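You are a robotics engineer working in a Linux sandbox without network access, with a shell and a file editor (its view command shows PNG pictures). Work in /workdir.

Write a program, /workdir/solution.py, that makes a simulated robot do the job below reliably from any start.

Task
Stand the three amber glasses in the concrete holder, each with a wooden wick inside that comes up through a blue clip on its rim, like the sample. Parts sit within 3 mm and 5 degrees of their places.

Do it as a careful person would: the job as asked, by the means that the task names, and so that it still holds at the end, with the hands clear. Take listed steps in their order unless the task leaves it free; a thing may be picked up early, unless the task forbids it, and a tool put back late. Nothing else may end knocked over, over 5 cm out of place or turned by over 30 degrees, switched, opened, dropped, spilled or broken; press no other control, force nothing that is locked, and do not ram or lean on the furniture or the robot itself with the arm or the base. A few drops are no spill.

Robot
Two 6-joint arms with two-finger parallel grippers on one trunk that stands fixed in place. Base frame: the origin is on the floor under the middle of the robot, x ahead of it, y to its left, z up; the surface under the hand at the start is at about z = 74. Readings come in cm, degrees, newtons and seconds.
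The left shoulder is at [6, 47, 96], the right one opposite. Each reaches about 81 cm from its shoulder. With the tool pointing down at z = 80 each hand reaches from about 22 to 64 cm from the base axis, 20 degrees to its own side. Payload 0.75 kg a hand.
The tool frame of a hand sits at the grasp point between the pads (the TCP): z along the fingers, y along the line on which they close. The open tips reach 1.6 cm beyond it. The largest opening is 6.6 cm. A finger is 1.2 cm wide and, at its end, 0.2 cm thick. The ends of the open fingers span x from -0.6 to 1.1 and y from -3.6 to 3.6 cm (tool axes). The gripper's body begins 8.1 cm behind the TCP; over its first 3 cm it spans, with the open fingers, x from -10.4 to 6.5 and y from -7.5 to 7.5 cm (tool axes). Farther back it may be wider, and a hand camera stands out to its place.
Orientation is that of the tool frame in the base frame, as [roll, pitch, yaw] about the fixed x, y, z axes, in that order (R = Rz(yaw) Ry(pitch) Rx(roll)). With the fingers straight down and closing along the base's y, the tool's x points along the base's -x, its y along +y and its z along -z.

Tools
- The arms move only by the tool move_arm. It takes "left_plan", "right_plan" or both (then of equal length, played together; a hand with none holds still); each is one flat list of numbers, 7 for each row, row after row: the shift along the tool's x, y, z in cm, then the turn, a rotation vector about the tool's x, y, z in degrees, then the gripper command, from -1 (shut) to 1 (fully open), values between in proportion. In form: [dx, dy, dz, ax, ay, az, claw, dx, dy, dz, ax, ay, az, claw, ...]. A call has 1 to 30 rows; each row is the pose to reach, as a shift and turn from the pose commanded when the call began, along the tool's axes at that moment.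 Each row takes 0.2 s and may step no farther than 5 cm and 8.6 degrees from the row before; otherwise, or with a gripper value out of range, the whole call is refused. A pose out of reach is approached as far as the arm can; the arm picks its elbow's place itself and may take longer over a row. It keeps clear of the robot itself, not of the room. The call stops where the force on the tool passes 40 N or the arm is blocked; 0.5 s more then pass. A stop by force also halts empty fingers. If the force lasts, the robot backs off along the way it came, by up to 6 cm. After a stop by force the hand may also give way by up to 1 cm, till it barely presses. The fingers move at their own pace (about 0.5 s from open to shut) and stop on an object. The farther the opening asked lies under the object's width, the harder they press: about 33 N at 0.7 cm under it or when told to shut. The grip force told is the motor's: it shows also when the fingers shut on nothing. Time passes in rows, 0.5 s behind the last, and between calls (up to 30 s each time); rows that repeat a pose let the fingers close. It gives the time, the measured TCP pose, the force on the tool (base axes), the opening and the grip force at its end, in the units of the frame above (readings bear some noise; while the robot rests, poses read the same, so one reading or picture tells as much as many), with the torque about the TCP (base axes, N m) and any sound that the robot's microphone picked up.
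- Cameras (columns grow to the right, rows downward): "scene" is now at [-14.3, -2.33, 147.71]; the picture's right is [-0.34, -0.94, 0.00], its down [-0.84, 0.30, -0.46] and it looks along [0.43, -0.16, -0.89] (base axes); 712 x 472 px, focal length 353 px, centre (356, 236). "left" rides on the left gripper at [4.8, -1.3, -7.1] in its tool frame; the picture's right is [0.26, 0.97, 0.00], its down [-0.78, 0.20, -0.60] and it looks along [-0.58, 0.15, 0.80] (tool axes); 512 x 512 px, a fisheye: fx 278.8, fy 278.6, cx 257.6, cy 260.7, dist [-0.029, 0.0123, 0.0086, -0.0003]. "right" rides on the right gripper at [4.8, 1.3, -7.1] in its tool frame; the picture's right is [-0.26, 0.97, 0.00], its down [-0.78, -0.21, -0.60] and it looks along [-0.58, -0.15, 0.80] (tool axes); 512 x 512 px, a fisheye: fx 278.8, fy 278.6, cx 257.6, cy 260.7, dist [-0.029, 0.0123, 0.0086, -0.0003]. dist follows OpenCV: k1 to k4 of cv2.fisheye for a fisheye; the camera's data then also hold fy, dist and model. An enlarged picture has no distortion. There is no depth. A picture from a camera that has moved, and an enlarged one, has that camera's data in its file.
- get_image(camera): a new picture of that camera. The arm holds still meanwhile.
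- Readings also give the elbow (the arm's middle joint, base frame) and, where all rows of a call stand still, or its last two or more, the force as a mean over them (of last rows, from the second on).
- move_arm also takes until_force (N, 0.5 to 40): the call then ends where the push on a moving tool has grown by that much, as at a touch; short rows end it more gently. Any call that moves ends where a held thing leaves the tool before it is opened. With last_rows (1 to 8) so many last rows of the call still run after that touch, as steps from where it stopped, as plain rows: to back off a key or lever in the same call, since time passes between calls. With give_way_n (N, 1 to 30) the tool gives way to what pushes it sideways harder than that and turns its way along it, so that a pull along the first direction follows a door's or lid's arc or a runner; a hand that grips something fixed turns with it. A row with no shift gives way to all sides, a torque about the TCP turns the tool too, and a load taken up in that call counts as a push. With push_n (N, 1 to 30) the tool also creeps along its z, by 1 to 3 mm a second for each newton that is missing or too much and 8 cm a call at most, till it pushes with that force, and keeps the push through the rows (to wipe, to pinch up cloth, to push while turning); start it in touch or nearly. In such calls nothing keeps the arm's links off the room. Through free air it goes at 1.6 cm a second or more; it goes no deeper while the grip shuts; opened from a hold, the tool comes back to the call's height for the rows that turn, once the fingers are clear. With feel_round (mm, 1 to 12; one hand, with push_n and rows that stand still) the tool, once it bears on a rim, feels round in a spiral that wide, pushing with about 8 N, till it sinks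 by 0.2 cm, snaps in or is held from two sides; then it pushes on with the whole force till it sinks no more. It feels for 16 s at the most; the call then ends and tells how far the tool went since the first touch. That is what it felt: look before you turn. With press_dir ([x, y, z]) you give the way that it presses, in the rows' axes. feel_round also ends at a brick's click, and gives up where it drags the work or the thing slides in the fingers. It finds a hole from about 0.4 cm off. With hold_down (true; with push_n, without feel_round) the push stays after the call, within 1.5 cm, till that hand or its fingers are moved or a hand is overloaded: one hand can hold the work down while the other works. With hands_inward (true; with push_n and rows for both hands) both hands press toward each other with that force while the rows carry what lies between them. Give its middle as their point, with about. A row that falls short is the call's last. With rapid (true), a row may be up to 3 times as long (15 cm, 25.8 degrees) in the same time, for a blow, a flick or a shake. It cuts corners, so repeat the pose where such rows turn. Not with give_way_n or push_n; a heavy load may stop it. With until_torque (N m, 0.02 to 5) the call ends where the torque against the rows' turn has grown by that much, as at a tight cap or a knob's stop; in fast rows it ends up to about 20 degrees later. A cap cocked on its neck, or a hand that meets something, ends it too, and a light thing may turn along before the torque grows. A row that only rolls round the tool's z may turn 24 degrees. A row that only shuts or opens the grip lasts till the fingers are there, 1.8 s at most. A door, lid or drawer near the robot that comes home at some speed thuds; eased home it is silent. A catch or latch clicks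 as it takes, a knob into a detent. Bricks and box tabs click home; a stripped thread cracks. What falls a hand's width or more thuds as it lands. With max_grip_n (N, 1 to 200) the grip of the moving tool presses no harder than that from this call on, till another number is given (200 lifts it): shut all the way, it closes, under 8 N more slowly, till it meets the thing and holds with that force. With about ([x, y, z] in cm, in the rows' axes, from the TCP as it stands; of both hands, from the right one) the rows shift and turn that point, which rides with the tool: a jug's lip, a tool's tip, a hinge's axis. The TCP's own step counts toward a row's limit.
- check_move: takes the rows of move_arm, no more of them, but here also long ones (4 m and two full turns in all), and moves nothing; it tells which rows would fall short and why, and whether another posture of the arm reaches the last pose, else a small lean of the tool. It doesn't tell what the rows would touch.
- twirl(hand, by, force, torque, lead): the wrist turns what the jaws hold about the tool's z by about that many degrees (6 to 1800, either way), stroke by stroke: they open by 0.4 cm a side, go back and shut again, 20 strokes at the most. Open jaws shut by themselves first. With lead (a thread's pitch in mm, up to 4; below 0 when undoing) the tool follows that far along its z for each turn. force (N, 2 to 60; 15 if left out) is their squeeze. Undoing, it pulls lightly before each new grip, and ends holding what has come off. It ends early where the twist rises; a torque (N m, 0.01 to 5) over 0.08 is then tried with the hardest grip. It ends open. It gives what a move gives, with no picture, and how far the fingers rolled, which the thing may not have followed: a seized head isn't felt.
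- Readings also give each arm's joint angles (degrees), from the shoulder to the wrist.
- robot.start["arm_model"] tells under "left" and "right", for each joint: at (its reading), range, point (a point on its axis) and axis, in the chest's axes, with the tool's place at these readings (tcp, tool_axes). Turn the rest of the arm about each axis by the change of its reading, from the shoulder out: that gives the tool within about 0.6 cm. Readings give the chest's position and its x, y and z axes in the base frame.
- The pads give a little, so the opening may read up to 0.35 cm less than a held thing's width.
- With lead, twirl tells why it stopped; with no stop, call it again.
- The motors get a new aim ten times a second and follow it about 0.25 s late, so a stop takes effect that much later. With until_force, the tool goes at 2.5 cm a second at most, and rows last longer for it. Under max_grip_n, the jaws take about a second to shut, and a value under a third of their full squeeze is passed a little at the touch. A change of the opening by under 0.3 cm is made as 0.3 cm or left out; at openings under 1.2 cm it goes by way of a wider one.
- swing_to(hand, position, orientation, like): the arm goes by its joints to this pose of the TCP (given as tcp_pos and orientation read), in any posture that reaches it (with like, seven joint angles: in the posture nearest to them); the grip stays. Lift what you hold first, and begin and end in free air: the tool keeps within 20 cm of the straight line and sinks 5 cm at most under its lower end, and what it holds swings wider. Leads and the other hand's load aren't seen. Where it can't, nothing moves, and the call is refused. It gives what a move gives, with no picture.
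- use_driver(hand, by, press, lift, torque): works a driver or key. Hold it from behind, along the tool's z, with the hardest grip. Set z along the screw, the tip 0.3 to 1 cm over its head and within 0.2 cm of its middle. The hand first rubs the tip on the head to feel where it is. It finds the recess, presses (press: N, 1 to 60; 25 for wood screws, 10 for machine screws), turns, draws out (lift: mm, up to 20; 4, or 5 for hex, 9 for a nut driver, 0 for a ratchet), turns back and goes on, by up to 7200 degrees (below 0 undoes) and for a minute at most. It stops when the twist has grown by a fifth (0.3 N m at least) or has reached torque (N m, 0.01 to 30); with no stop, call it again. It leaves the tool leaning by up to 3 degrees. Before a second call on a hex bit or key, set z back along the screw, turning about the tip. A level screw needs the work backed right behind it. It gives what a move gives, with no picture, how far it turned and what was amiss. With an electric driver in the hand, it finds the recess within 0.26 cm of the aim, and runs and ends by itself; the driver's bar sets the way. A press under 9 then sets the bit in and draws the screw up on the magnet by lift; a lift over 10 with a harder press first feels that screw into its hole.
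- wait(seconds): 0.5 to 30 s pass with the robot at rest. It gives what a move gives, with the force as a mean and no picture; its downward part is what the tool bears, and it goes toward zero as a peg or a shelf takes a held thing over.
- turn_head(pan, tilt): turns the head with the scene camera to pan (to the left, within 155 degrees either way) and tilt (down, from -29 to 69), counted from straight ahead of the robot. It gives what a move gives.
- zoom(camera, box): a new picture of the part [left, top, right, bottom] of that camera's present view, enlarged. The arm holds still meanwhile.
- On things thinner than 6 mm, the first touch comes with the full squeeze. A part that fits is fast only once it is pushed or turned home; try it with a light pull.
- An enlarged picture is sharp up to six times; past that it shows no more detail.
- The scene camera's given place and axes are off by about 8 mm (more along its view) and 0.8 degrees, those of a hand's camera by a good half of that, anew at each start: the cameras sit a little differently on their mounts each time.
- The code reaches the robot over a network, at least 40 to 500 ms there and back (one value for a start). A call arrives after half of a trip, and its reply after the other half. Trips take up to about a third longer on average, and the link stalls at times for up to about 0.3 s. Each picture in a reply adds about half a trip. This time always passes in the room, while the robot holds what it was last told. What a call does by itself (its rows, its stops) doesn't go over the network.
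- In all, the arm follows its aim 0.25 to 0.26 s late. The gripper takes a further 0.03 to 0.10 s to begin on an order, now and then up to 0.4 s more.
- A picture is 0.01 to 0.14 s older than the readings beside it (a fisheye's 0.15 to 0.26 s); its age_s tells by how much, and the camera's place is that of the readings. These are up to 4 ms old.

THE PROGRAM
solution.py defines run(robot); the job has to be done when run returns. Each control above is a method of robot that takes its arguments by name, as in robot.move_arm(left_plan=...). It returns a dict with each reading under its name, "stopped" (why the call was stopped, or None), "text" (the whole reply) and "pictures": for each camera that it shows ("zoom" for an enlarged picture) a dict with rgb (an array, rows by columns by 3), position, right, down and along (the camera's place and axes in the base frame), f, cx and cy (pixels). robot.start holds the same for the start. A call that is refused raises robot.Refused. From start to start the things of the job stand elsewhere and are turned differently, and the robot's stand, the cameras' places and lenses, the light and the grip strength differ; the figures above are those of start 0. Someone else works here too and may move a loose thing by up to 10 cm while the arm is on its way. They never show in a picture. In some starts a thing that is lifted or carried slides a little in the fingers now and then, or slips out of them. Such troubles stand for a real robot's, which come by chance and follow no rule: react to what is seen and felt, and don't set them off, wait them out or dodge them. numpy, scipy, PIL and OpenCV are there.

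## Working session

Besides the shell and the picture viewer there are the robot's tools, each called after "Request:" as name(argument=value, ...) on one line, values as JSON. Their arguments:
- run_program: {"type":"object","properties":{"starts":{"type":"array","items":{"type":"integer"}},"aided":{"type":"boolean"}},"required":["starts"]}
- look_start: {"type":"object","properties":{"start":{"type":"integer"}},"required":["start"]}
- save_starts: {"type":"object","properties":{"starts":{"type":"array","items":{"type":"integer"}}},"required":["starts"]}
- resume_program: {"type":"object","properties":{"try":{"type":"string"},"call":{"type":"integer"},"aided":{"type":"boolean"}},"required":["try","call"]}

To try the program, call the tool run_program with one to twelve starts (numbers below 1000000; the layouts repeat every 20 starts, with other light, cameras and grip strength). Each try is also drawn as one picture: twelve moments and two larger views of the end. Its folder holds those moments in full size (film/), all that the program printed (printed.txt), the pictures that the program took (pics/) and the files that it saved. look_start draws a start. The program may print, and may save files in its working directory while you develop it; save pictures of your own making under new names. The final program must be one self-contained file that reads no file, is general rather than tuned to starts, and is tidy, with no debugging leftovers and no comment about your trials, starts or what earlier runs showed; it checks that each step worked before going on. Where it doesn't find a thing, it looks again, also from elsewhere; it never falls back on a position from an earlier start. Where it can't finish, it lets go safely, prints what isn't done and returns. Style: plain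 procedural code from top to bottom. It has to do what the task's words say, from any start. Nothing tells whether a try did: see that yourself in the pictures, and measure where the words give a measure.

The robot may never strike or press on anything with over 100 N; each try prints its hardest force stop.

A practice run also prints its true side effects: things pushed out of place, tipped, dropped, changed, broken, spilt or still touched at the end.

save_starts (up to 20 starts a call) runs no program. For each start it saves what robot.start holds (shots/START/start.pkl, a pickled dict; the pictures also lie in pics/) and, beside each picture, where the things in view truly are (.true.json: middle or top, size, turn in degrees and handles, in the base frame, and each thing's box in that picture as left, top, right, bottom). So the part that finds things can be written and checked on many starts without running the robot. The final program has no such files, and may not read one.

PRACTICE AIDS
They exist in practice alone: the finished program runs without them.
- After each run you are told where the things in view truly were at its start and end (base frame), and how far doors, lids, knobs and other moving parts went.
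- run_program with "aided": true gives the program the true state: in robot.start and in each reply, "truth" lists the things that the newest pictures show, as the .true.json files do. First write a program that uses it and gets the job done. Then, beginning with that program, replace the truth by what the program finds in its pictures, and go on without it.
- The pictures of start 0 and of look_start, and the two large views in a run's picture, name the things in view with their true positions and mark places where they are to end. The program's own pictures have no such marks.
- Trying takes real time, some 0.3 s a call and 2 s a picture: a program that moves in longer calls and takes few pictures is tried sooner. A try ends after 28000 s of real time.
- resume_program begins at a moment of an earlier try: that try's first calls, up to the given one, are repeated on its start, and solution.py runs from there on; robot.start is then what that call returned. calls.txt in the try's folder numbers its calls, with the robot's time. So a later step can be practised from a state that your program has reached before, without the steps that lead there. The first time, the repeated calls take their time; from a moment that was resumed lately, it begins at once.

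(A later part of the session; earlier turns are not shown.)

Request:
run_program(starts=[0,5,9,11,16], aided=true)

```text
start 0: the program ran to its end; ended at 729 s after 298 calls; force stops 0; side effects: none; picture: runs/025_start0/film.png
truly, at the start (base frame, cm): amber glass middle [46.1, 20.5, 76.9], turned 135.0 degrees; wooden wick middle [44.3, -15.5, 79.4], turned -73.0 degrees; blue centring clip middle [31.0, -21.9, 75.1], turned -115.0 degrees; amber glass middle [30.1, -9.2, 76.9], turned 11.0 degrees; wooden wick middle [45.0, -19.7, 79.4], turned -93.0 degrees; blue centring clip middle [27.8, 10.7, 75.1], turned 104.0 degrees; amber glass middle [31.4, 20.3, 76.9], turned 149.0 degrees; wooden wick middle [45.6, -23.8, 79.4], turned -66.0 degrees; blue centring clip middle [37.7, -36.3, 75.1], turned 42.0 degrees; wick rack middle [45.0, -19.7, 74.9], turned -81.0 degrees; grey concrete holder middle [40.5, 3.0, 75.1], turned -90.0 degrees; desk socket switch middle [52.3, -25.5, 77.0], turned to 12.0 degrees (shut -12.0, open 12.0); warming table plug middle [52.6, -29.7, 78.0], turned 90.0 degrees; glued sample middle [36.3, 29.7, 79.5], turned -90.0 degrees; green felt pad middle [53.0, 15.0, 75.1]; black bottle cap middle [61.0, 21.0, 83.2], turned 74.0 degrees
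truly, at the end (base frame, cm): amber glass middle [37.9, 6.3, 78.8], turned 97.0 degrees; wooden wick middle [44.3, -15.5, 79.4], turned -73.0 degrees; blue centring clip middle [31.0, -21.9, 75.1], turned -115.0 degrees; amber glass middle [57.2, 8.0, 76.5], turned -16.0 degrees; wooden wick middle [45.0, -19.7, 79.4], turned -93.0 degrees; blue centring clip middle [27.8, 10.7, 75.1], turned 104.0 degrees; amber glass middle [28.1, -6.5, 76.5], turned -159.0 degrees; wooden wick middle [45.6, -23.8, 79.4], turned -66.0 degrees; blue centring clip middle [37.7, -36.3, 75.1], turned 42.0 degrees; glued sample middle [36.3, 29.7, 79.5], turned -90.0 degrees; gift box lid middle [55.0, 34.5, 77.1], turned 86.0 degrees; warming table plug middle [52.6, -29.7, 78.0], turned 90.0 degrees; brown gift box middle [55.0, 34.5, 75.7], turned 86.0 degrees; desk socket switch middle [52.3, -25.5, 77.0], turned to 12.0 degrees (shut -12.0, open 12.0); wick rack middle [45.0, -19.7, 74.9], turned -81.0 degrees; black bottle cap middle [61.0, 21.0, 83.2], turned 74.0 degrees
truly, parts that move: desk socket switch turns from -12 (shut) to 12 (open) degrees: 12 at the start, 12 to 12 on the way, 12 at the end; brown clothes peg jaw turns from 0 (shut) to 12 (open) degrees: -0 at the start, -0 to -0 on the way, -0 at the end
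76 SLIP glass [40.4 11.6 81.6] ([40.5, 11.2, 78.1], 0) 4.82
76 stuck glass
76 TROUBLE
The left arm did not finish a move: stopped in row 14 (left hand): the held thing left the tool; the commanded pose is now the measured one
82 hold lost glass 0.01 0.0
93 not seen glass [27.71 20.  ]
93 TROUBLE
112 SLIP glass [32.9 -4.6 88.4] ([30.2, -8.5, 76.9], 0) 0.0
112 TROUBLE
112 lost glass [32.89 -4.52 88.37]
159 amiss 2 glass
159 TROUBLE
163 holder moved [38.38  8.49]
171 amiss 1 glass
177 fallen [39.18 15.68 80.65] -40.931426459711574 133.32844792214163
177 not seen glass [37.87 16.75]
177 TROUBLE
186 fallen [39.27 15.51 80.2 ] -40.597771775795756 -46.58851968213909
186 fallen [39. 16.] left 10 None
214 fallen [37.89  5.81 80.86] 83.77420588051147 74.81745885510132
214 fallen [38.  6.] left 0 None
217 TROUBLE
223 not seen fallen [37.89  5.81]
223 TROUBLE
229 not seen fallen [37.89  5.81]
229 TROUBLE
235 not seen fallen [37.89  5.81]
235 TROUBLE
244 fallen [57.4   9.35 79.31] 74.58157222928641 74.86862277185878
244 TROUBLE
254 fallen [57.37  9.19 79.27] 74.61324348798806 75.35500830513942
254 TROUBLE
264 fallen [57.4   9.27 79.31] 74.37530526063273 75.11126104814122
264 TROUBLE
274 fallen [57.36  9.22 79.24] 74.67721373382695 75.47162501773069
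274 TROUBLE
284 fallen [57.41  9.27 79.31] 74.81475486234724 75.00043408537893
284 TROUBLE
294 fallen [57.32  9.15 79.23] 74.7505596519315 75.39017890441002
294 TROUBLE
Not done: the glass of pocket 1
Not done: the wick of pocket 1
Not done: the clip of pocket 1
Not done: the glass of pocket 2
Not done: the wick of pocket 2
Not done: the clip of pocket 2
Not done: the glass of pocket 3
Not done: the wick of pocket 3
Not done: the clip of pocket 3
calls 298 cpu 78

start 5: the program ran to its end; ended at 1055 s after 453 calls; force stops 0; side effects: none; picture: runs/025_start5/film.png
truly, at the start (base frame, cm): amber glass middle [30.2, 37.5, 76.9], turned -33.0 degrees; wooden wick middle [48.3, -10.7, 79.4], turned -96.0 degrees; blue centring clip middle [29.2, 18.8, 75.1], turned 76.0 degrees; amber glass middle [41.5, 25.5, 76.9], turned 78.0 degrees; wooden wick middle [47.2, -14.8, 79.4], turned -116.0 degrees; blue centring clip middle [35.6, -17.7, 75.1], turned 143.0 degrees; amber glass middle [28.9, 27.1, 76.9], turned -112.0 degrees; wooden wick middle [46.2, -18.9, 79.4], turned -89.0 degrees; blue centring clip middle [36.8, 0.3, 75.1], turned -175.0 degrees; glued sample middle [43.3, 38.7, 79.5], turned -117.0 degrees; gift box lid middle [60.0, 39.5, 77.1], turned 86.0 degrees; black bottle cap middle [66.0, 26.0, 83.2], turned 74.0 degrees; brown gift box middle [60.0, 39.5, 75.7], turned 86.0 degrees; lavender oil bottle middle [66.0, 26.0, 78.8], turned 74.0 degrees; green felt pad middle [58.0, 20.0, 75.1]; black bottle cap middle [69.0, 18.0, 83.2], turned 105.0 degrees
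truly, at the end (base frame, cm): amber glass middle [45.6, 8.0, 78.1], turned -62.0 degrees; wooden wick middle [45.5, 8.0, 80.4], turned -130.0 degrees; blue centring clip middle [45.0, 8.4, 81.3], turned 52.0 degrees; amber glass middle [45.4, 16.2, 78.1], turned 53.0 degrees; wooden wick middle [45.5, -0.2, 80.4], turned -129.0 degrees; blue centring clip middle [45.9, -0.6, 81.3], turned -130.0 degrees; amber glass middle [45.6, -0.2, 78.1], turned -80.0 degrees; wooden wick middle [45.4, 16.2, 80.4], turned -40.0 degrees; blue centring clip middle [45.2, 15.7, 81.3], turned 140.0 degrees; glued sample middle [43.3, 38.7, 79.5], turned -117.0 degrees; gift box lid middle [60.0, 39.5, 77.1], turned 86.0 degrees; brown gift box middle [60.0, 39.5, 75.7], turned 86.0 degrees; warming table plug middle [57.6, -24.7, 78.0], turned 90.0 degrees; black bottle cap middle [66.0, 26.0, 83.2], turned 74.0 degrees; desk socket switch middle [57.3, -20.5, 77.0], turned to 12.0 degrees (shut -12.0, open 12.0); wick rack middle [47.0, -14.8, 74.9], turned -104.0 degrees
truly, parts that move: desk socket switch turns from -12 (shut) to 12 (open) degrees: 12 at the start, 12 to 12 on the way, 12 at the end; scale tare key slides from 0 (shut) to 2 (open) mm: -0 at the start, -0 to -0 on the way, -0 at the end; scale power key slides from 0 (shut) to 2 (open) mm: -0 at the start, -0 to -0 on the way, -0 at the end; brown clothes peg jaw turns from 0 (shut) to 12 (open) degrees: -0 at the start, -0 to -0 on the way, -0 at the end
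71 SLIP glass [45.4  8.  85.9] ([45.5, 8.1, 78.1], 0) 0.0
71 TROUBLE
71 lost glass [45.2   7.95 85.5 ]
119 SLIP glass [45.2 16.2 82.8] ([45.4, 16.2, 78.1], 0) 4.88
119 stuck glass
119 TROUBLE
153 SLIP glass [45.1 16.2 83.9] ([44.7, 15.0, 79.2], 10) 4.76
153 TROUBLE
191 SLIP glass [45.3 16.1 82.9] ([45.6, 16.1, 78.1], 0) 4.92
191 stuck glass
191 TROUBLE
400 hold lost clip 0.37 2.53
400 seat not seen clip
400 TROUBLE
calls 453 cpu 42

start 9: the program ran to its end; ended at 1254 s after 462 calls; force stops 0; side effects: none; picture: runs/025_start9/film.png
truly, at the start (base frame, cm): amber glass middle [37.3, 12.8, 76.9], turned 171.0 degrees; wooden wick middle [43.2, -24.8, 79.4], turned -61.0 degrees; blue centring clip middle [53.7, 23.1, 75.1], turned -26.0 degrees; amber glass middle [34.5, 23.4, 76.9], turned 22.0 degrees; wooden wick middle [44.7, -28.7, 79.4], turned -81.0 degrees; blue centring clip middle [34.9, -21.9, 75.1], turned 93.0 degrees; amber glass middle [36.7, -11.2, 76.9], turned -105.0 degrees; wooden wick middle [46.2, -32.6, 79.4], turned -54.0 degrees; blue centring clip middle [36.8, -0.3, 75.1], turned 93.0 degrees; wick rack middle [44.7, -28.7, 74.9], turned -69.0 degrees; grey concrete holder middle [50.5, -2.0, 75.1], turned -90.0 degrees; desk socket switch middle [62.3, -30.5, 77.0], turned to 12.0 degrees (shut -12.0, open 12.0); warming table plug middle [62.6, -34.7, 78.0], turned 90.0 degrees; glued sample middle [49.3, 33.4, 79.5], turned -98.0 degrees
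truly, at the end (base frame, cm): amber glass middle [50.6, 6.3, 78.1], turned 170.0 degrees; wooden wick middle [50.6, 6.3, 80.4], turned -130.0 degrees; blue centring clip middle [51.0, 5.9, 81.3], turned -130.0 degrees; amber glass middle [50.7, -1.9, 78.1], turned 51.0 degrees; wooden wick middle [50.7, -1.9, 80.4], turned -131.0 degrees; blue centring clip middle [50.3, -1.4, 81.3], turned 49.0 degrees; amber glass middle [50.9, -10.1, 78.1], turned -113.0 degrees; wooden wick middle [50.9, -10.1, 80.4], turned 39.0 degrees; blue centring clip middle [50.4, -9.7, 81.3], turned 40.0 degrees; glued sample middle [49.3, 33.4, 79.5], turned -98.0 degrees; wick rack middle [44.6, -28.8, 74.9], turned -69.0 degrees; warming table plug middle [62.6, -34.7, 78.0], turned 90.0 degrees; desk socket switch middle [62.3, -30.5, 77.0], turned to 12.0 degrees (shut -12.0, open 12.0); gift box lid middle [65.0, 29.5, 77.1], turned 86.0 degrees; brown gift box middle [65.0, 29.5, 75.7], turned 86.0 degrees
truly, parts that move: desk socket switch turns from -12 (shut) to 12 (open) degrees: 12 at the start, 12 to 12 on the way, 12 at the end; brown clothes peg jaw turns from 0 (shut) to 12 (open) degrees: -0 at the start, -0 to -0 on the way, -0 at the end
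46 SLIP glass [43.5 -6.8 83.7] ([38.8, -9.7, 76.9], 0) 0.0
46 TROUBLE
46 lost glass [43.49 -6.77 83.64]
68 SLIP glass [50.  -2.1 82.6] ([50.6, -1.9, 78.1], 0) 4.93
68 stuck glass
68 TROUBLE
112 TROUBLE
153 SLIP glass [ 47.3 -11.4  83.8] ([41.1, -13.8, 76.9], 0) 0.0
153 TROUBLE
153 lost glass [ 47.42 -11.35  83.84]
166 not seen glass [ 47.42 -11.35]
166 TROUBLE
178 not seen glass [ 47.42 -11.35]
178 TROUBLE
190 not seen glass [ 47.42 -11.35]
190 TROUBLE
213 SLIP glass [ 50.1 -10.5  83.9] ([51.7, -10.0, 78.9], 15) 0.51
213 TROUBLE
213 lost glass [ 49.64 -10.12  83.84]
293 seat not seen clip
293 TROUBLE
calls 462 cpu 56

start 11: the program ran to its end; ended at 1011 s after 431 calls; force stops 0; side effects: none; picture: runs/025_start11/film.png
truly, at the start (base frame, cm): amber glass middle [54.1, 26.9, 76.9], turned -108.0 degrees; wooden wick middle [44.6, -15.3, 79.4], turned -89.0 degrees; blue centring clip middle [37.0, -3.3, 75.1], turned -171.0 degrees; amber glass middle [33.5, 35.7, 76.9], turned -86.0 degrees; wooden wick middle [44.1, -19.4, 79.4], turned -109.0 degrees; blue centring clip middle [39.7, 23.8, 75.1], turned -46.0 degrees; amber glass middle [41.8, 13.5, 76.9], turned -101.0 degrees; wooden wick middle [43.6, -23.6, 79.4], turned -82.0 degrees; blue centring clip middle [39.5, 4.4, 75.1], turned 1.0 degrees; wick rack middle [44.1, -19.4, 74.9], turned -97.0 degrees; glued sample middle [44.4, 40.6, 79.5], turned -66.0 degrees; grey concrete holder middle [50.5, 8.0, 75.1], turned -90.0 degrees; desk socket switch middle [62.3, -20.5, 77.0], turned to 12.0 degrees (shut -12.0, open 12.0); warming table plug middle [62.6, -24.7, 78.0], turned 90.0 degrees; green felt pad middle [63.0, 20.0, 75.1]; black bottle cap middle [71.0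, 26.0, 83.2], turned 74.0 degrees
truly, at the end (base frame, cm): amber glass middle [50.4, 16.2, 78.1], turned -108.0 degrees; wooden wick middle [50.6, 7.9, 80.4], turned -66.0 degrees; blue centring clip middle [50.1, 15.6, 81.3], turned 141.0 degrees; amber glass middle [50.5, 7.9, 78.1], turned -111.0 degrees; wooden wick middle [50.6, -0.1, 80.4], turned -129.0 degrees; blue centring clip middle [51.0, 8.1, 81.3], turned -67.0 degrees; amber glass middle [50.5, -0.2, 78.1], turned -124.0 degrees; wooden wick middle [50.5, 16.2, 80.4], turned -40.0 degrees; blue centring clip middle [50.1, 0.2, 81.3], turned 50.0 degrees; glued sample middle [44.4, 40.6, 79.5], turned -66.0 degrees; wick rack middle [43.9, -19.6, 74.9], turned -97.0 degrees; gift box lid middle [65.0, 39.5, 77.1], turned 86.0 degrees; warming table plug middle [62.6, -24.7, 78.0], turned 90.0 degrees; brown gift box middle [65.0, 39.5, 75.7], turned 86.0 degrees; desk socket switch middle [62.3, -20.5, 77.0], turned to 12.0 degrees (shut -12.0, open 12.0); black bottle cap middle [71.0, 26.0, 83.2], turned 74.0 degrees
truly, parts that move: desk socket switch turns from -12 (shut) to 12 (open) degrees: 12 at the start, 12 to 12 on the way, 12 at the end; brown clothes peg jaw turns from 0 (shut) to 12 (open) degrees: -0 at the start, -0 to -0 on the way, -0 at the end
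67 SLIP glass [50.5  7.6 83.7] ([50.5, 7.9, 78.1], 0) 0.0
67 TROUBLE
67 lost glass [50.34  7.69 83.42]
169 SLIP clip [36.8 -3.  88.8] ([37.0, -4.1, 75.1], 0) 0.0
169 TROUBLE
169 lost clip [36.89 -2.93 88.95]
248 SLIP wick [50.4  7.7 91.4] ([50.5, 8.2, 80.4], 0) 0.0
248 stuck wick
248 TROUBLE
249 hold lost wick 0.46 0.0
249 lost wick [50.3   7.7  91.48]
309 SLIP clip [50.5  7.6 87. ] ([51.0, 8.4, 81.3], 0) 0.07
309 stuck clip
309 TROUBLE
309 lost clip [50.41  7.66 86.65]
calls 431 cpu 46

start 16: the program ran to its end; ended at 1364 s after 528 calls; force stops 0; side effects: none; picture: runs/025_start16/film.png
truly, at the start (base frame, cm): amber glass middle [43.6, 26.1, 76.9], turned -11.0 degrees; wooden wick middle [47.3, -18.9, 79.4], turned -90.0 degrees; blue centring clip middle [35.4, -15.3, 75.1], turned -18.0 degrees; amber glass middle [33.2, 11.9, 76.9], turned -138.0 degrees; wooden wick middle [46.7, -23.1, 79.4], turned -110.0 degrees; blue centring clip middle [36.2, -0.8, 75.1], turned 134.0 degrees; amber glass middle [31.2, 31.6, 76.9], turned -178.0 degrees; wooden wick middle [46.1, -27.3, 79.4], turned -83.0 degrees; blue centring clip middle [37.2, -25.0, 75.1], turned -179.0 degrees; wick rack middle [46.7, -23.1, 74.9], turned -98.0 degrees; desk socket switch middle [57.3, -25.5, 77.0], turned to 12.0 degrees (shut -12.0, open 12.0); warming table plug middle [57.6, -29.7, 78.0], turned 90.0 degrees; grey concrete holder middle [45.5, 3.0, 75.1], turned -90.0 degrees; glued sample middle [45.2, 36.3, 79.5], turned -96.0 degrees; green felt pad middle [58.0, 15.0, 75.1]; black bottle cap middle [66.0, 21.0, 83.2], turned 74.0 degrees
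truly, at the end (base frame, cm): amber glass middle [45.5, 11.2, 78.1], turned -11.0 degrees; wooden wick middle [45.3, -5.1, 80.4], turned -71.0 degrees; blue centring clip middle [35.4, -15.3, 75.1], turned -18.0 degrees; amber glass middle [45.5, -5.1, 78.1], turned -153.0 degrees; wooden wick middle [40.3, -5.4, 77.8], turned -98.0 degrees; blue centring clip middle [39.0, -9.0, 75.3], turned -103.0 degrees; amber glass middle [45.5, 3.1, 78.1], turned 85.0 degrees; wooden wick middle [45.9, -27.4, 79.4], turned -82.0 degrees; blue centring clip middle [40.7, -19.5, 75.1], turned -30.0 degrees; glued sample middle [45.2, 36.3, 79.5], turned -96.0 degrees; wick rack middle [46.4, -23.2, 74.9], turned -97.0 degrees; warming table plug middle [57.6, -29.7, 78.0], turned 90.0 degrees; gift box lid middle [60.0, 34.5, 77.1], turned 86.0 degrees; brown gift box middle [60.0, 34.5, 75.7], turned 86.0 degrees; desk socket switch middle [57.3, -25.5, 77.0], turned to 12.0 degrees (shut -12.0, open 12.0); black bottle cap middle [66.0, 21.0, 83.2], turned 74.0 degrees
truly, parts that move: desk socket switch turns from -12 (shut) to 12 (open) degrees: 12 at the start, 12 to 12 on the way, 12 at the end; brown clothes peg jaw turns from 0 (shut) to 12 (open) degrees: -0 at the start, -0 to -0 on the way, -0 at the end
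The left arm did not finish a move: stopped in row 9 (left hand): the held thing left the tool; the commanded pose is now the measured one
69 TROUBLE
69 lost glass [31.58 30.42 83.68]
165 SLIP clip [45.  -5.8 89.3] ([36.2, -0.8, 75.1], 0) 0.0
165 TROUBLE
165 lost clip [45.03 -5.57 89.38]
180 not seen clip [45.03 -5.57]
180 TROUBLE
194 not seen clip [45.03 -5.57]
194 TROUBLE
208 not seen clip [45.03 -5.57]
208 TROUBLE
238 SLIP clip [45.3 -4.7 85.2] ([46.0, -5.0, 81.3], 0) 0.08
238 stuck clip
238 TROUBLE
238 lost clip [45.38 -4.74 84.88]
250 amiss 0 wick
263 TROUBLE
283 TROUBLE
317 SLIP wick [45.3 -4.9 91.6] ([45.1, -5.4, 80.6], 14) 0.0
317 stuck wick
317 TROUBLE
318 hold lost wick 0.34 0.0
318 lost wick [45.25 -4.89 91.56]
335 not seen wick [45.25 -4.89]
335 TROUBLE
351 not seen wick [45.25 -4.89]
351 TROUBLE
366 not seen wick [45.25 -4.89]
366 TROUBLE
409 stuck wick
409 TROUBLE
460 stuck wick
460 TROUBLE
517 not seen clip [ 40.06 -18.65]
517 TROUBLE
Not done: the clip of pocket 1
Not done: the wick of pocket 2
Not done: the clip of pocket 2
Not done: the wick of pocket 3
Not done: the clip of pocket 3
calls 528 cpu 81
```

```bash
cd /workdir && ls && wc -l src/*.py && cat build.sh && cat src/p1.py
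```

```text
__pycache__
an_lag.py
an_lag2.py
build.sh
cal.pkl
clipfit.py
ed.py
explore_lib.py
fingerfit.py
items.pkl
mont.py
old
pics
plot.py
runs
shots
solution.py
src
start0
t_bare.py
t_c.py
t_cal.py
t_cov.py
t_d.py
t_e.py
t_f.py
t_g.py
t_h.py
t_l.py
t_l2.py
t_l3.py
t_l4.py
t_l5.py
t_log.py
t_plan.py
t_r.py
t_r2.py
t_r3.py
t_reg.py
t_res.py
t_res2.py
t_res3.py
t_s.py
t_sample.py
t_scene.py
t_seat.py
t_sum.py
t_t.py
t_v.py
t_w.py
tools.py
tune_lag.py
view
vis.py
   42 src/collect.py
   32 src/dev.py
   27 src/drop.py
   41 src/lay.py
  279 src/p1.py
  396 src/p2.py
  246 src/p3.py
  565 src/p4.py
   26 src/sab.py
   16 src/stairs.py
 1670 total
#!/bin/sh
cd /workdir && cat src/p1.py src/p2.py src/p3.py src/p4.py src/dev.py > solution.py && python3 -m py_compile solution.py && (python3 -m pyflakes solution.py 2>/dev/null | head; true)
"""Stand three glasses in the holder and give each a wick and a clip.

Lengths are in cm and angles in degrees. A pose is a 4 x 4 matrix in the base frame.
"""
import cv2
import numpy as np
from numpy.linalg import inv, norm
from scipy.optimize import least_squares
from scipy.spatial.transform import Rotation

TABLE = 74.0
UP = np.array([0.0, 0.0, 1.0])


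# ---------------------------------------------------------------- geometry

def frame(rotation=None, position=(0, 0, 0)):
    pose = np.eye(4)
    pose[:3, 3] = position
    if rotation is not None:
        pose[:3, :3] = rotation
    return pose


def turn(axis, angle):
    """Rotation matrix about axis 0, 1 or 2; an array of angles gives an array of matrices."""
    c, s = np.cos(np.radians(angle)), np.sin(np.radians(angle))
    i, j = (axis + 1) % 3, (axis + 2) % 3
    matrix = np.zeros(np.shape(angle) + (3, 3))
    matrix[..., axis, axis] = 1
    matrix[..., i, i] = matrix[..., j, j] = c
    matrix[..., j, i], matrix[..., i, j] = s, -s
    return matrix


def upright(x, y, z, yaw=0.0):
    return frame(turn(2, yaw), (x, y, z))


def raised(pose, height):
    return frame(position=height * UP) @ pose


def put(pose, points):
    return np.asarray(points, float) @ pose[:3, :3].T + pose[:3, 3]


def nudge(pose, step):
    """Shift and turn a pose along its own axes."""
    return pose @ frame(Rotation.from_rotvec(step[3:], degrees=True).as_matrix(), step[:3])


def step_between(a, b):
    change = inv(a) @ b
    return np.r_[change[:3, 3], Rotation.from_matrix(change[:3, :3]).as_rotvec(degrees=True)]


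def wrap(angle, period=360):
    return (angle + period / 2) % period - period / 2


def heading(vector):
    return np.degrees(np.arctan2(vector[..., 1], vector[..., 0]))


def yaw_of(pose):
    return heading(pose[:3, 0])


def lean_of(pose):
    return np.degrees(np.arccos(np.clip(pose[2, 2], -1, 1)))


def apart(a, b):
    """Level distance between two poses."""
    return norm(a[:2, 3] - b[:2, 3])


# ---------------------------------------------------------------- the arms

ELBOW = np.array([5.955, 0.0, 30.0])
FOREARM = 30.0
WRIST_TO_TCP = 19.975
STRETCH = 59.6                        # farthest that the wrist is sent from the shoulder
FULL_GAP = 6.6
FINGERS_DOWN = np.diag([-1.0, 1.0, -1.0])
DRAG = np.array([0.28, 0.62, 0.42, 0.12, 0.13, 0.28])   # how far friction makes each joint trail


def forward(arm, q):
    side = arm['side']
    upper = turn(2, side * q[0]) @ turn(1, q[1])
    lower = upper @ turn(1, q[2])
    tool = lower @ turn(2, side * q[3]) @ turn(1, q[4]) @ turn(2, side * q[5])
    return frame(tool, arm['shoulder'] + upper @ ELBOW + lower[:, 2] * FOREARM + tool[:, 2] * WRIST_TO_TCP)


def wrist_of(arm, pose):
    return pose[..., :3, 3] - pose[..., :3, 2] * WRIST_TO_TCP - arm['shoulder']


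def inverse(arm, pose):
    """Joint angles, elbow up, for one pose or an array of poses; out of reach the arm stretches."""
    wrist = wrist_of(arm, pose)
    upper, crook = norm(ELBOW), np.arctan2(ELBOW[0], ELBOW[2])
    span = np.minimum(norm(wrist, axis=-1), STRETCH + 0.6)
    bend = np.arccos((span ** 2 - upper ** 2 - FOREARM ** 2) / (2 * upper * FOREARM))
    slope = np.arctan2(norm(wrist[..., :2], axis=-1), wrist[..., 2])
    shoulder = np.degrees(slope - np.arctan2(FOREARM * np.sin(bend), upper + FOREARM * np.cos(bend)) - crook)
    elbow, waist = np.degrees(bend + crook), heading(wrist)
    rest = turn(1, -shoulder - elbow) @ turn(2, -waist) @ pose[..., :3, :3]
    pitch = np.degrees(np.arccos(np.clip(rest[..., 2, 2], -1, 1)))
    roll, spin = heading(rest[..., :, 2]), heading(rest[..., 2, :] * [-1, 1, 1])
    side = arm['side']
    return np.stack([side * waist, shoulder, elbow, side * roll, pitch, side * spin], -1)


def hand_axes(azimuth, tilt, roll=0.0):
    """Fingers down, leaning forward by tilt along the azimuth, with the camera behind them."""
    return turn(2, azimuth) @ turn(1, -np.asarray(tilt)) @ turn(0, roll) @ FINGERS_DOWN


def hand_angles(pose):
    return Rotation.from_matrix(pose[:3, :3] @ FINGERS_DOWN).as_euler('ZYX', degrees=True) * [1, -1, 1]


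def read_pose(arm, reply):
    axes = Rotation.from_euler('xyz', reply[arm['hand'] + '_orientation'], degrees=True).as_matrix()
    return frame(axes, reply[arm['hand'] + '_tcp_pos'])


def take_readings(arm, reply):
    arm['q'] = inverse(arm, read_pose(arm, reply))
    arm['gap'] = reply[arm['hand'] + '_finger_gap']


def make_arm(robot, hand):
    side = 1 if hand == 'right' else -1
    lens = Rotation.from_euler('ZXZ', [14.85 * side - 90, 36.7, 180], degrees=True).as_matrix()
    arm = dict(hand=hand, side=side, shoulder=np.array([6.0, -47.0 * side, 96.0]), claw=1.0, load=None,
               lags=[], way=np.zeros(6), zero=np.zeros(6), mount=frame(lens, (4.8, 1.28 * side, -7.1)))
    take_readings(arm, robot.start)
    return arm


def tool_pose(arm):
    """Where the tool truly is: the readings, corrected by the joints' zero errors."""
    return forward(arm, arm['q'] + arm['zero'])


def anchor(robot, arm):
    """Make the commanded pose a known one, at the start and after a stopped call."""
    pose = forward(arm, arm['q'] + expected_lag(arm, arm['q'][None], np.zeros((1, 6)))[0])
    angles = Rotation.from_matrix(pose[:3, :3]).as_euler('xyz', degrees=True)
    arm['sent'], arm['way'] = forward(arm, arm['q']), np.zeros(6)
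    try:
        take_readings(arm, robot.swing_to(hand=arm['hand'], position=pose[:3, 3].tolist(), orientation=angles.tolist(),
                                          like=np.insert(arm['q'], 2, 0).tolist()))
        arm['sent'] = pose
    except robot.Refused as refusal:
        print('The', arm['hand'], 'arm goes on from its readings:', refusal)


def usual_lag(q, way):
    """Friction against the way of each joint, and the sag of shoulder and elbow."""
    reach = norm(ELBOW) * np.sin(np.radians(q[:, 1] + 11)) + FOREARM * np.sin(np.radians(q[:, 1] + q[:, 2]))
    lag = way * DRAG
    lag[:, 1] -= 0.027 * reach - 0.2
    lag[:, 2] -= 0.55
    return lag


def expected_lag(arm, q, way):
    """Command minus reading for joints that move in the given ways, learnt from the earlier moves."""
    lag = usual_lag(q, way)
    if not arm['lags']:
        return lag
    seen_q, seen_way, seen_lag = map(np.array, zip(*arm['lags'][-90:]))
    surprise = seen_lag - usual_lag(seen_q, seen_way)
    count = len(seen_q)
    distance = norm(np.r_[seen_q, q][:, None] - seen_q, axis=2)
    alike = 1 + 0.5 * np.exp(-0.5 * (distance / 45) ** 2) + 0.6 * np.exp(-distance / 8)
    for j in range(6):
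        ways = np.r_[seen_way[:, j], way[:, j]]
        kernel = alike * (1 + 0.3 * ways[:, None] * ways[:count])
        lag[:, j] += kernel[count:] @ np.linalg.solve(kernel[:count] + np.eye(count), surprise[:, j])
    return lag


def send(robot, arm, poses, **options):
    """Play commanded poses, a row each, or more for a long step. Tells whether all of them were played."""
    path = [arm['sent']]
    for pose in poses:
        step = step_between(path[-1], pose)
        count = int(max(norm(step[:3]) / 4.5, norm(step[3:]) / 8)) + 1
        path += [nudge(path[-1], step * k / count) for k in range(1, count + 1)]
    for first in range(1, len(path), 30):
        batch = path[first:first + 30]
        rows = [float(v) for pose in batch for v in (*step_between(arm['sent'], pose), arm['claw'])]
        try:
            reply = robot.move_arm(**{arm['hand'] + '_plan': rows}, **options)
        except robot.Refused as refusal:
            print('A move of the', arm['hand'], 'arm was refused:', refusal)
            return False
        take_readings(arm, reply)
        arm['sent'] = batch[-1]
        short = step_between(read_pose(arm, reply), arm['sent'])
        if reply['stopped'] or norm(short[:3]) > 6 or norm(short[3:]) > 8:
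            print('The', arm['hand'], 'arm did not finish a move:', reply['stopped'] or 'it fell short')
            anchor(robot, arm)
            return False
    return True


def follow(robot, arm, poses, learn=True):
    """Lead the tool through true poses, commanding each joint ahead by what it will trail."""
    q = inverse(arm, np.array(poses)) - arm['zero']
    ways = [arm['way']] * 3
    for change in np.diff(np.r_[[arm['q']], q, [q[-1]] * 4], axis=0):
        ways.append(np.clip(ways[-1] + change / 0.04, -1, 1))
    ways = np.array(ways)
    eased = (ways[:-3] + ways[1:-2] + ways[2:-1] + ways[3:]) / 4
    q = np.r_[[arm['q']] * 2, q, [q[-1]] * 2]
    command = q + expected_lag(arm, q, eased)
    arm['way'] = ways[-1]
    done = send(robot, arm, [forward(arm, c) for c in command])
    if done and learn:
        arm['lags'].append((arm['q'], arm['way'], command[-1] - arm['q']))
    return done


def blend(arm, a, b, shares):
    """Poses between two poses; the wrist goes straight, which keeps it within reach."""
    shares = np.asarray(shares)[:, None]
    angles = hand_angles(a) * (1 - shares) + hand_angles(b) * shares
    wrist = wrist_of(arm, a) * (1 - shares) + wrist_of(arm, b) * shares
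    return [frame(axes, arm['shoulder'] + w + axes[:, 2] * WRIST_TO_TCP)
            for axes, w in zip(hand_axes(*angles.T), wrist)]


def glide(robot, arm, goals, pace=3.0, learn=True):
    """Go by way of the goals, easing in and out, at no more than pace cm a row."""
    poses = [tool_pose(arm)]
    for goal in goals:
        ends = blend(arm, poses[-1], goal, np.linspace(0, 1, 9))
        steps = np.array([step_between(a, b) for a, b in zip(ends, ends[1:])])
        rows = 8 * max(norm(steps[:, :3], axis=1).max() / pace, norm(steps[:, 3:], axis=1).max() / 6)
        count = int(1.57 * rows) + 2
        poses += blend(arm, poses[-1], goal, 0.5 - 0.5 * np.cos(np.pi * np.arange(1, count + 1) / count))
    return follow(robot, arm, poses[1:], learn)


def home_in(robot, arm, goal, within, tip=np.eye(4)):
    """Come down onto a pose in two stages, again and again until the readings put the tip there."""
    for again in range(5):
        heights = (1.8, 0.8, 0) if again else (0.8, 0)
        if not all(glide(robot, arm, [raised(goal, height)], 1.0) for height in heights):
            return False
        if apart(tool_pose(arm) @ tip, goal @ tip) < within * (1 + again / 4):
            break
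    return True


def set_fingers(robot, arm, gap, **options):
    arm['claw'] = float(np.clip(2 * gap / FULL_GAP - 1, -1, 1))
    return send(robot, arm, [arm['sent']] * (5 if gap == 0 else 2), **options)


def within_reach(arm, pose):
    """The pose, drawn in toward the shoulder if it lies beyond reach."""
    wrist = wrist_of(arm, pose)
    level = np.sqrt(max((STRETCH - 1) ** 2 - wrist[2] ** 2, 1))
    pull = min(level / norm(wrist[:2]), 1) - 1
    return frame(position=(*wrist[:2] * pull, 0)) @ pose


def park_pose(arm):
    return frame(hand_axes(0, 0), (34, -42 * arm['side'], TABLE + 29))
```

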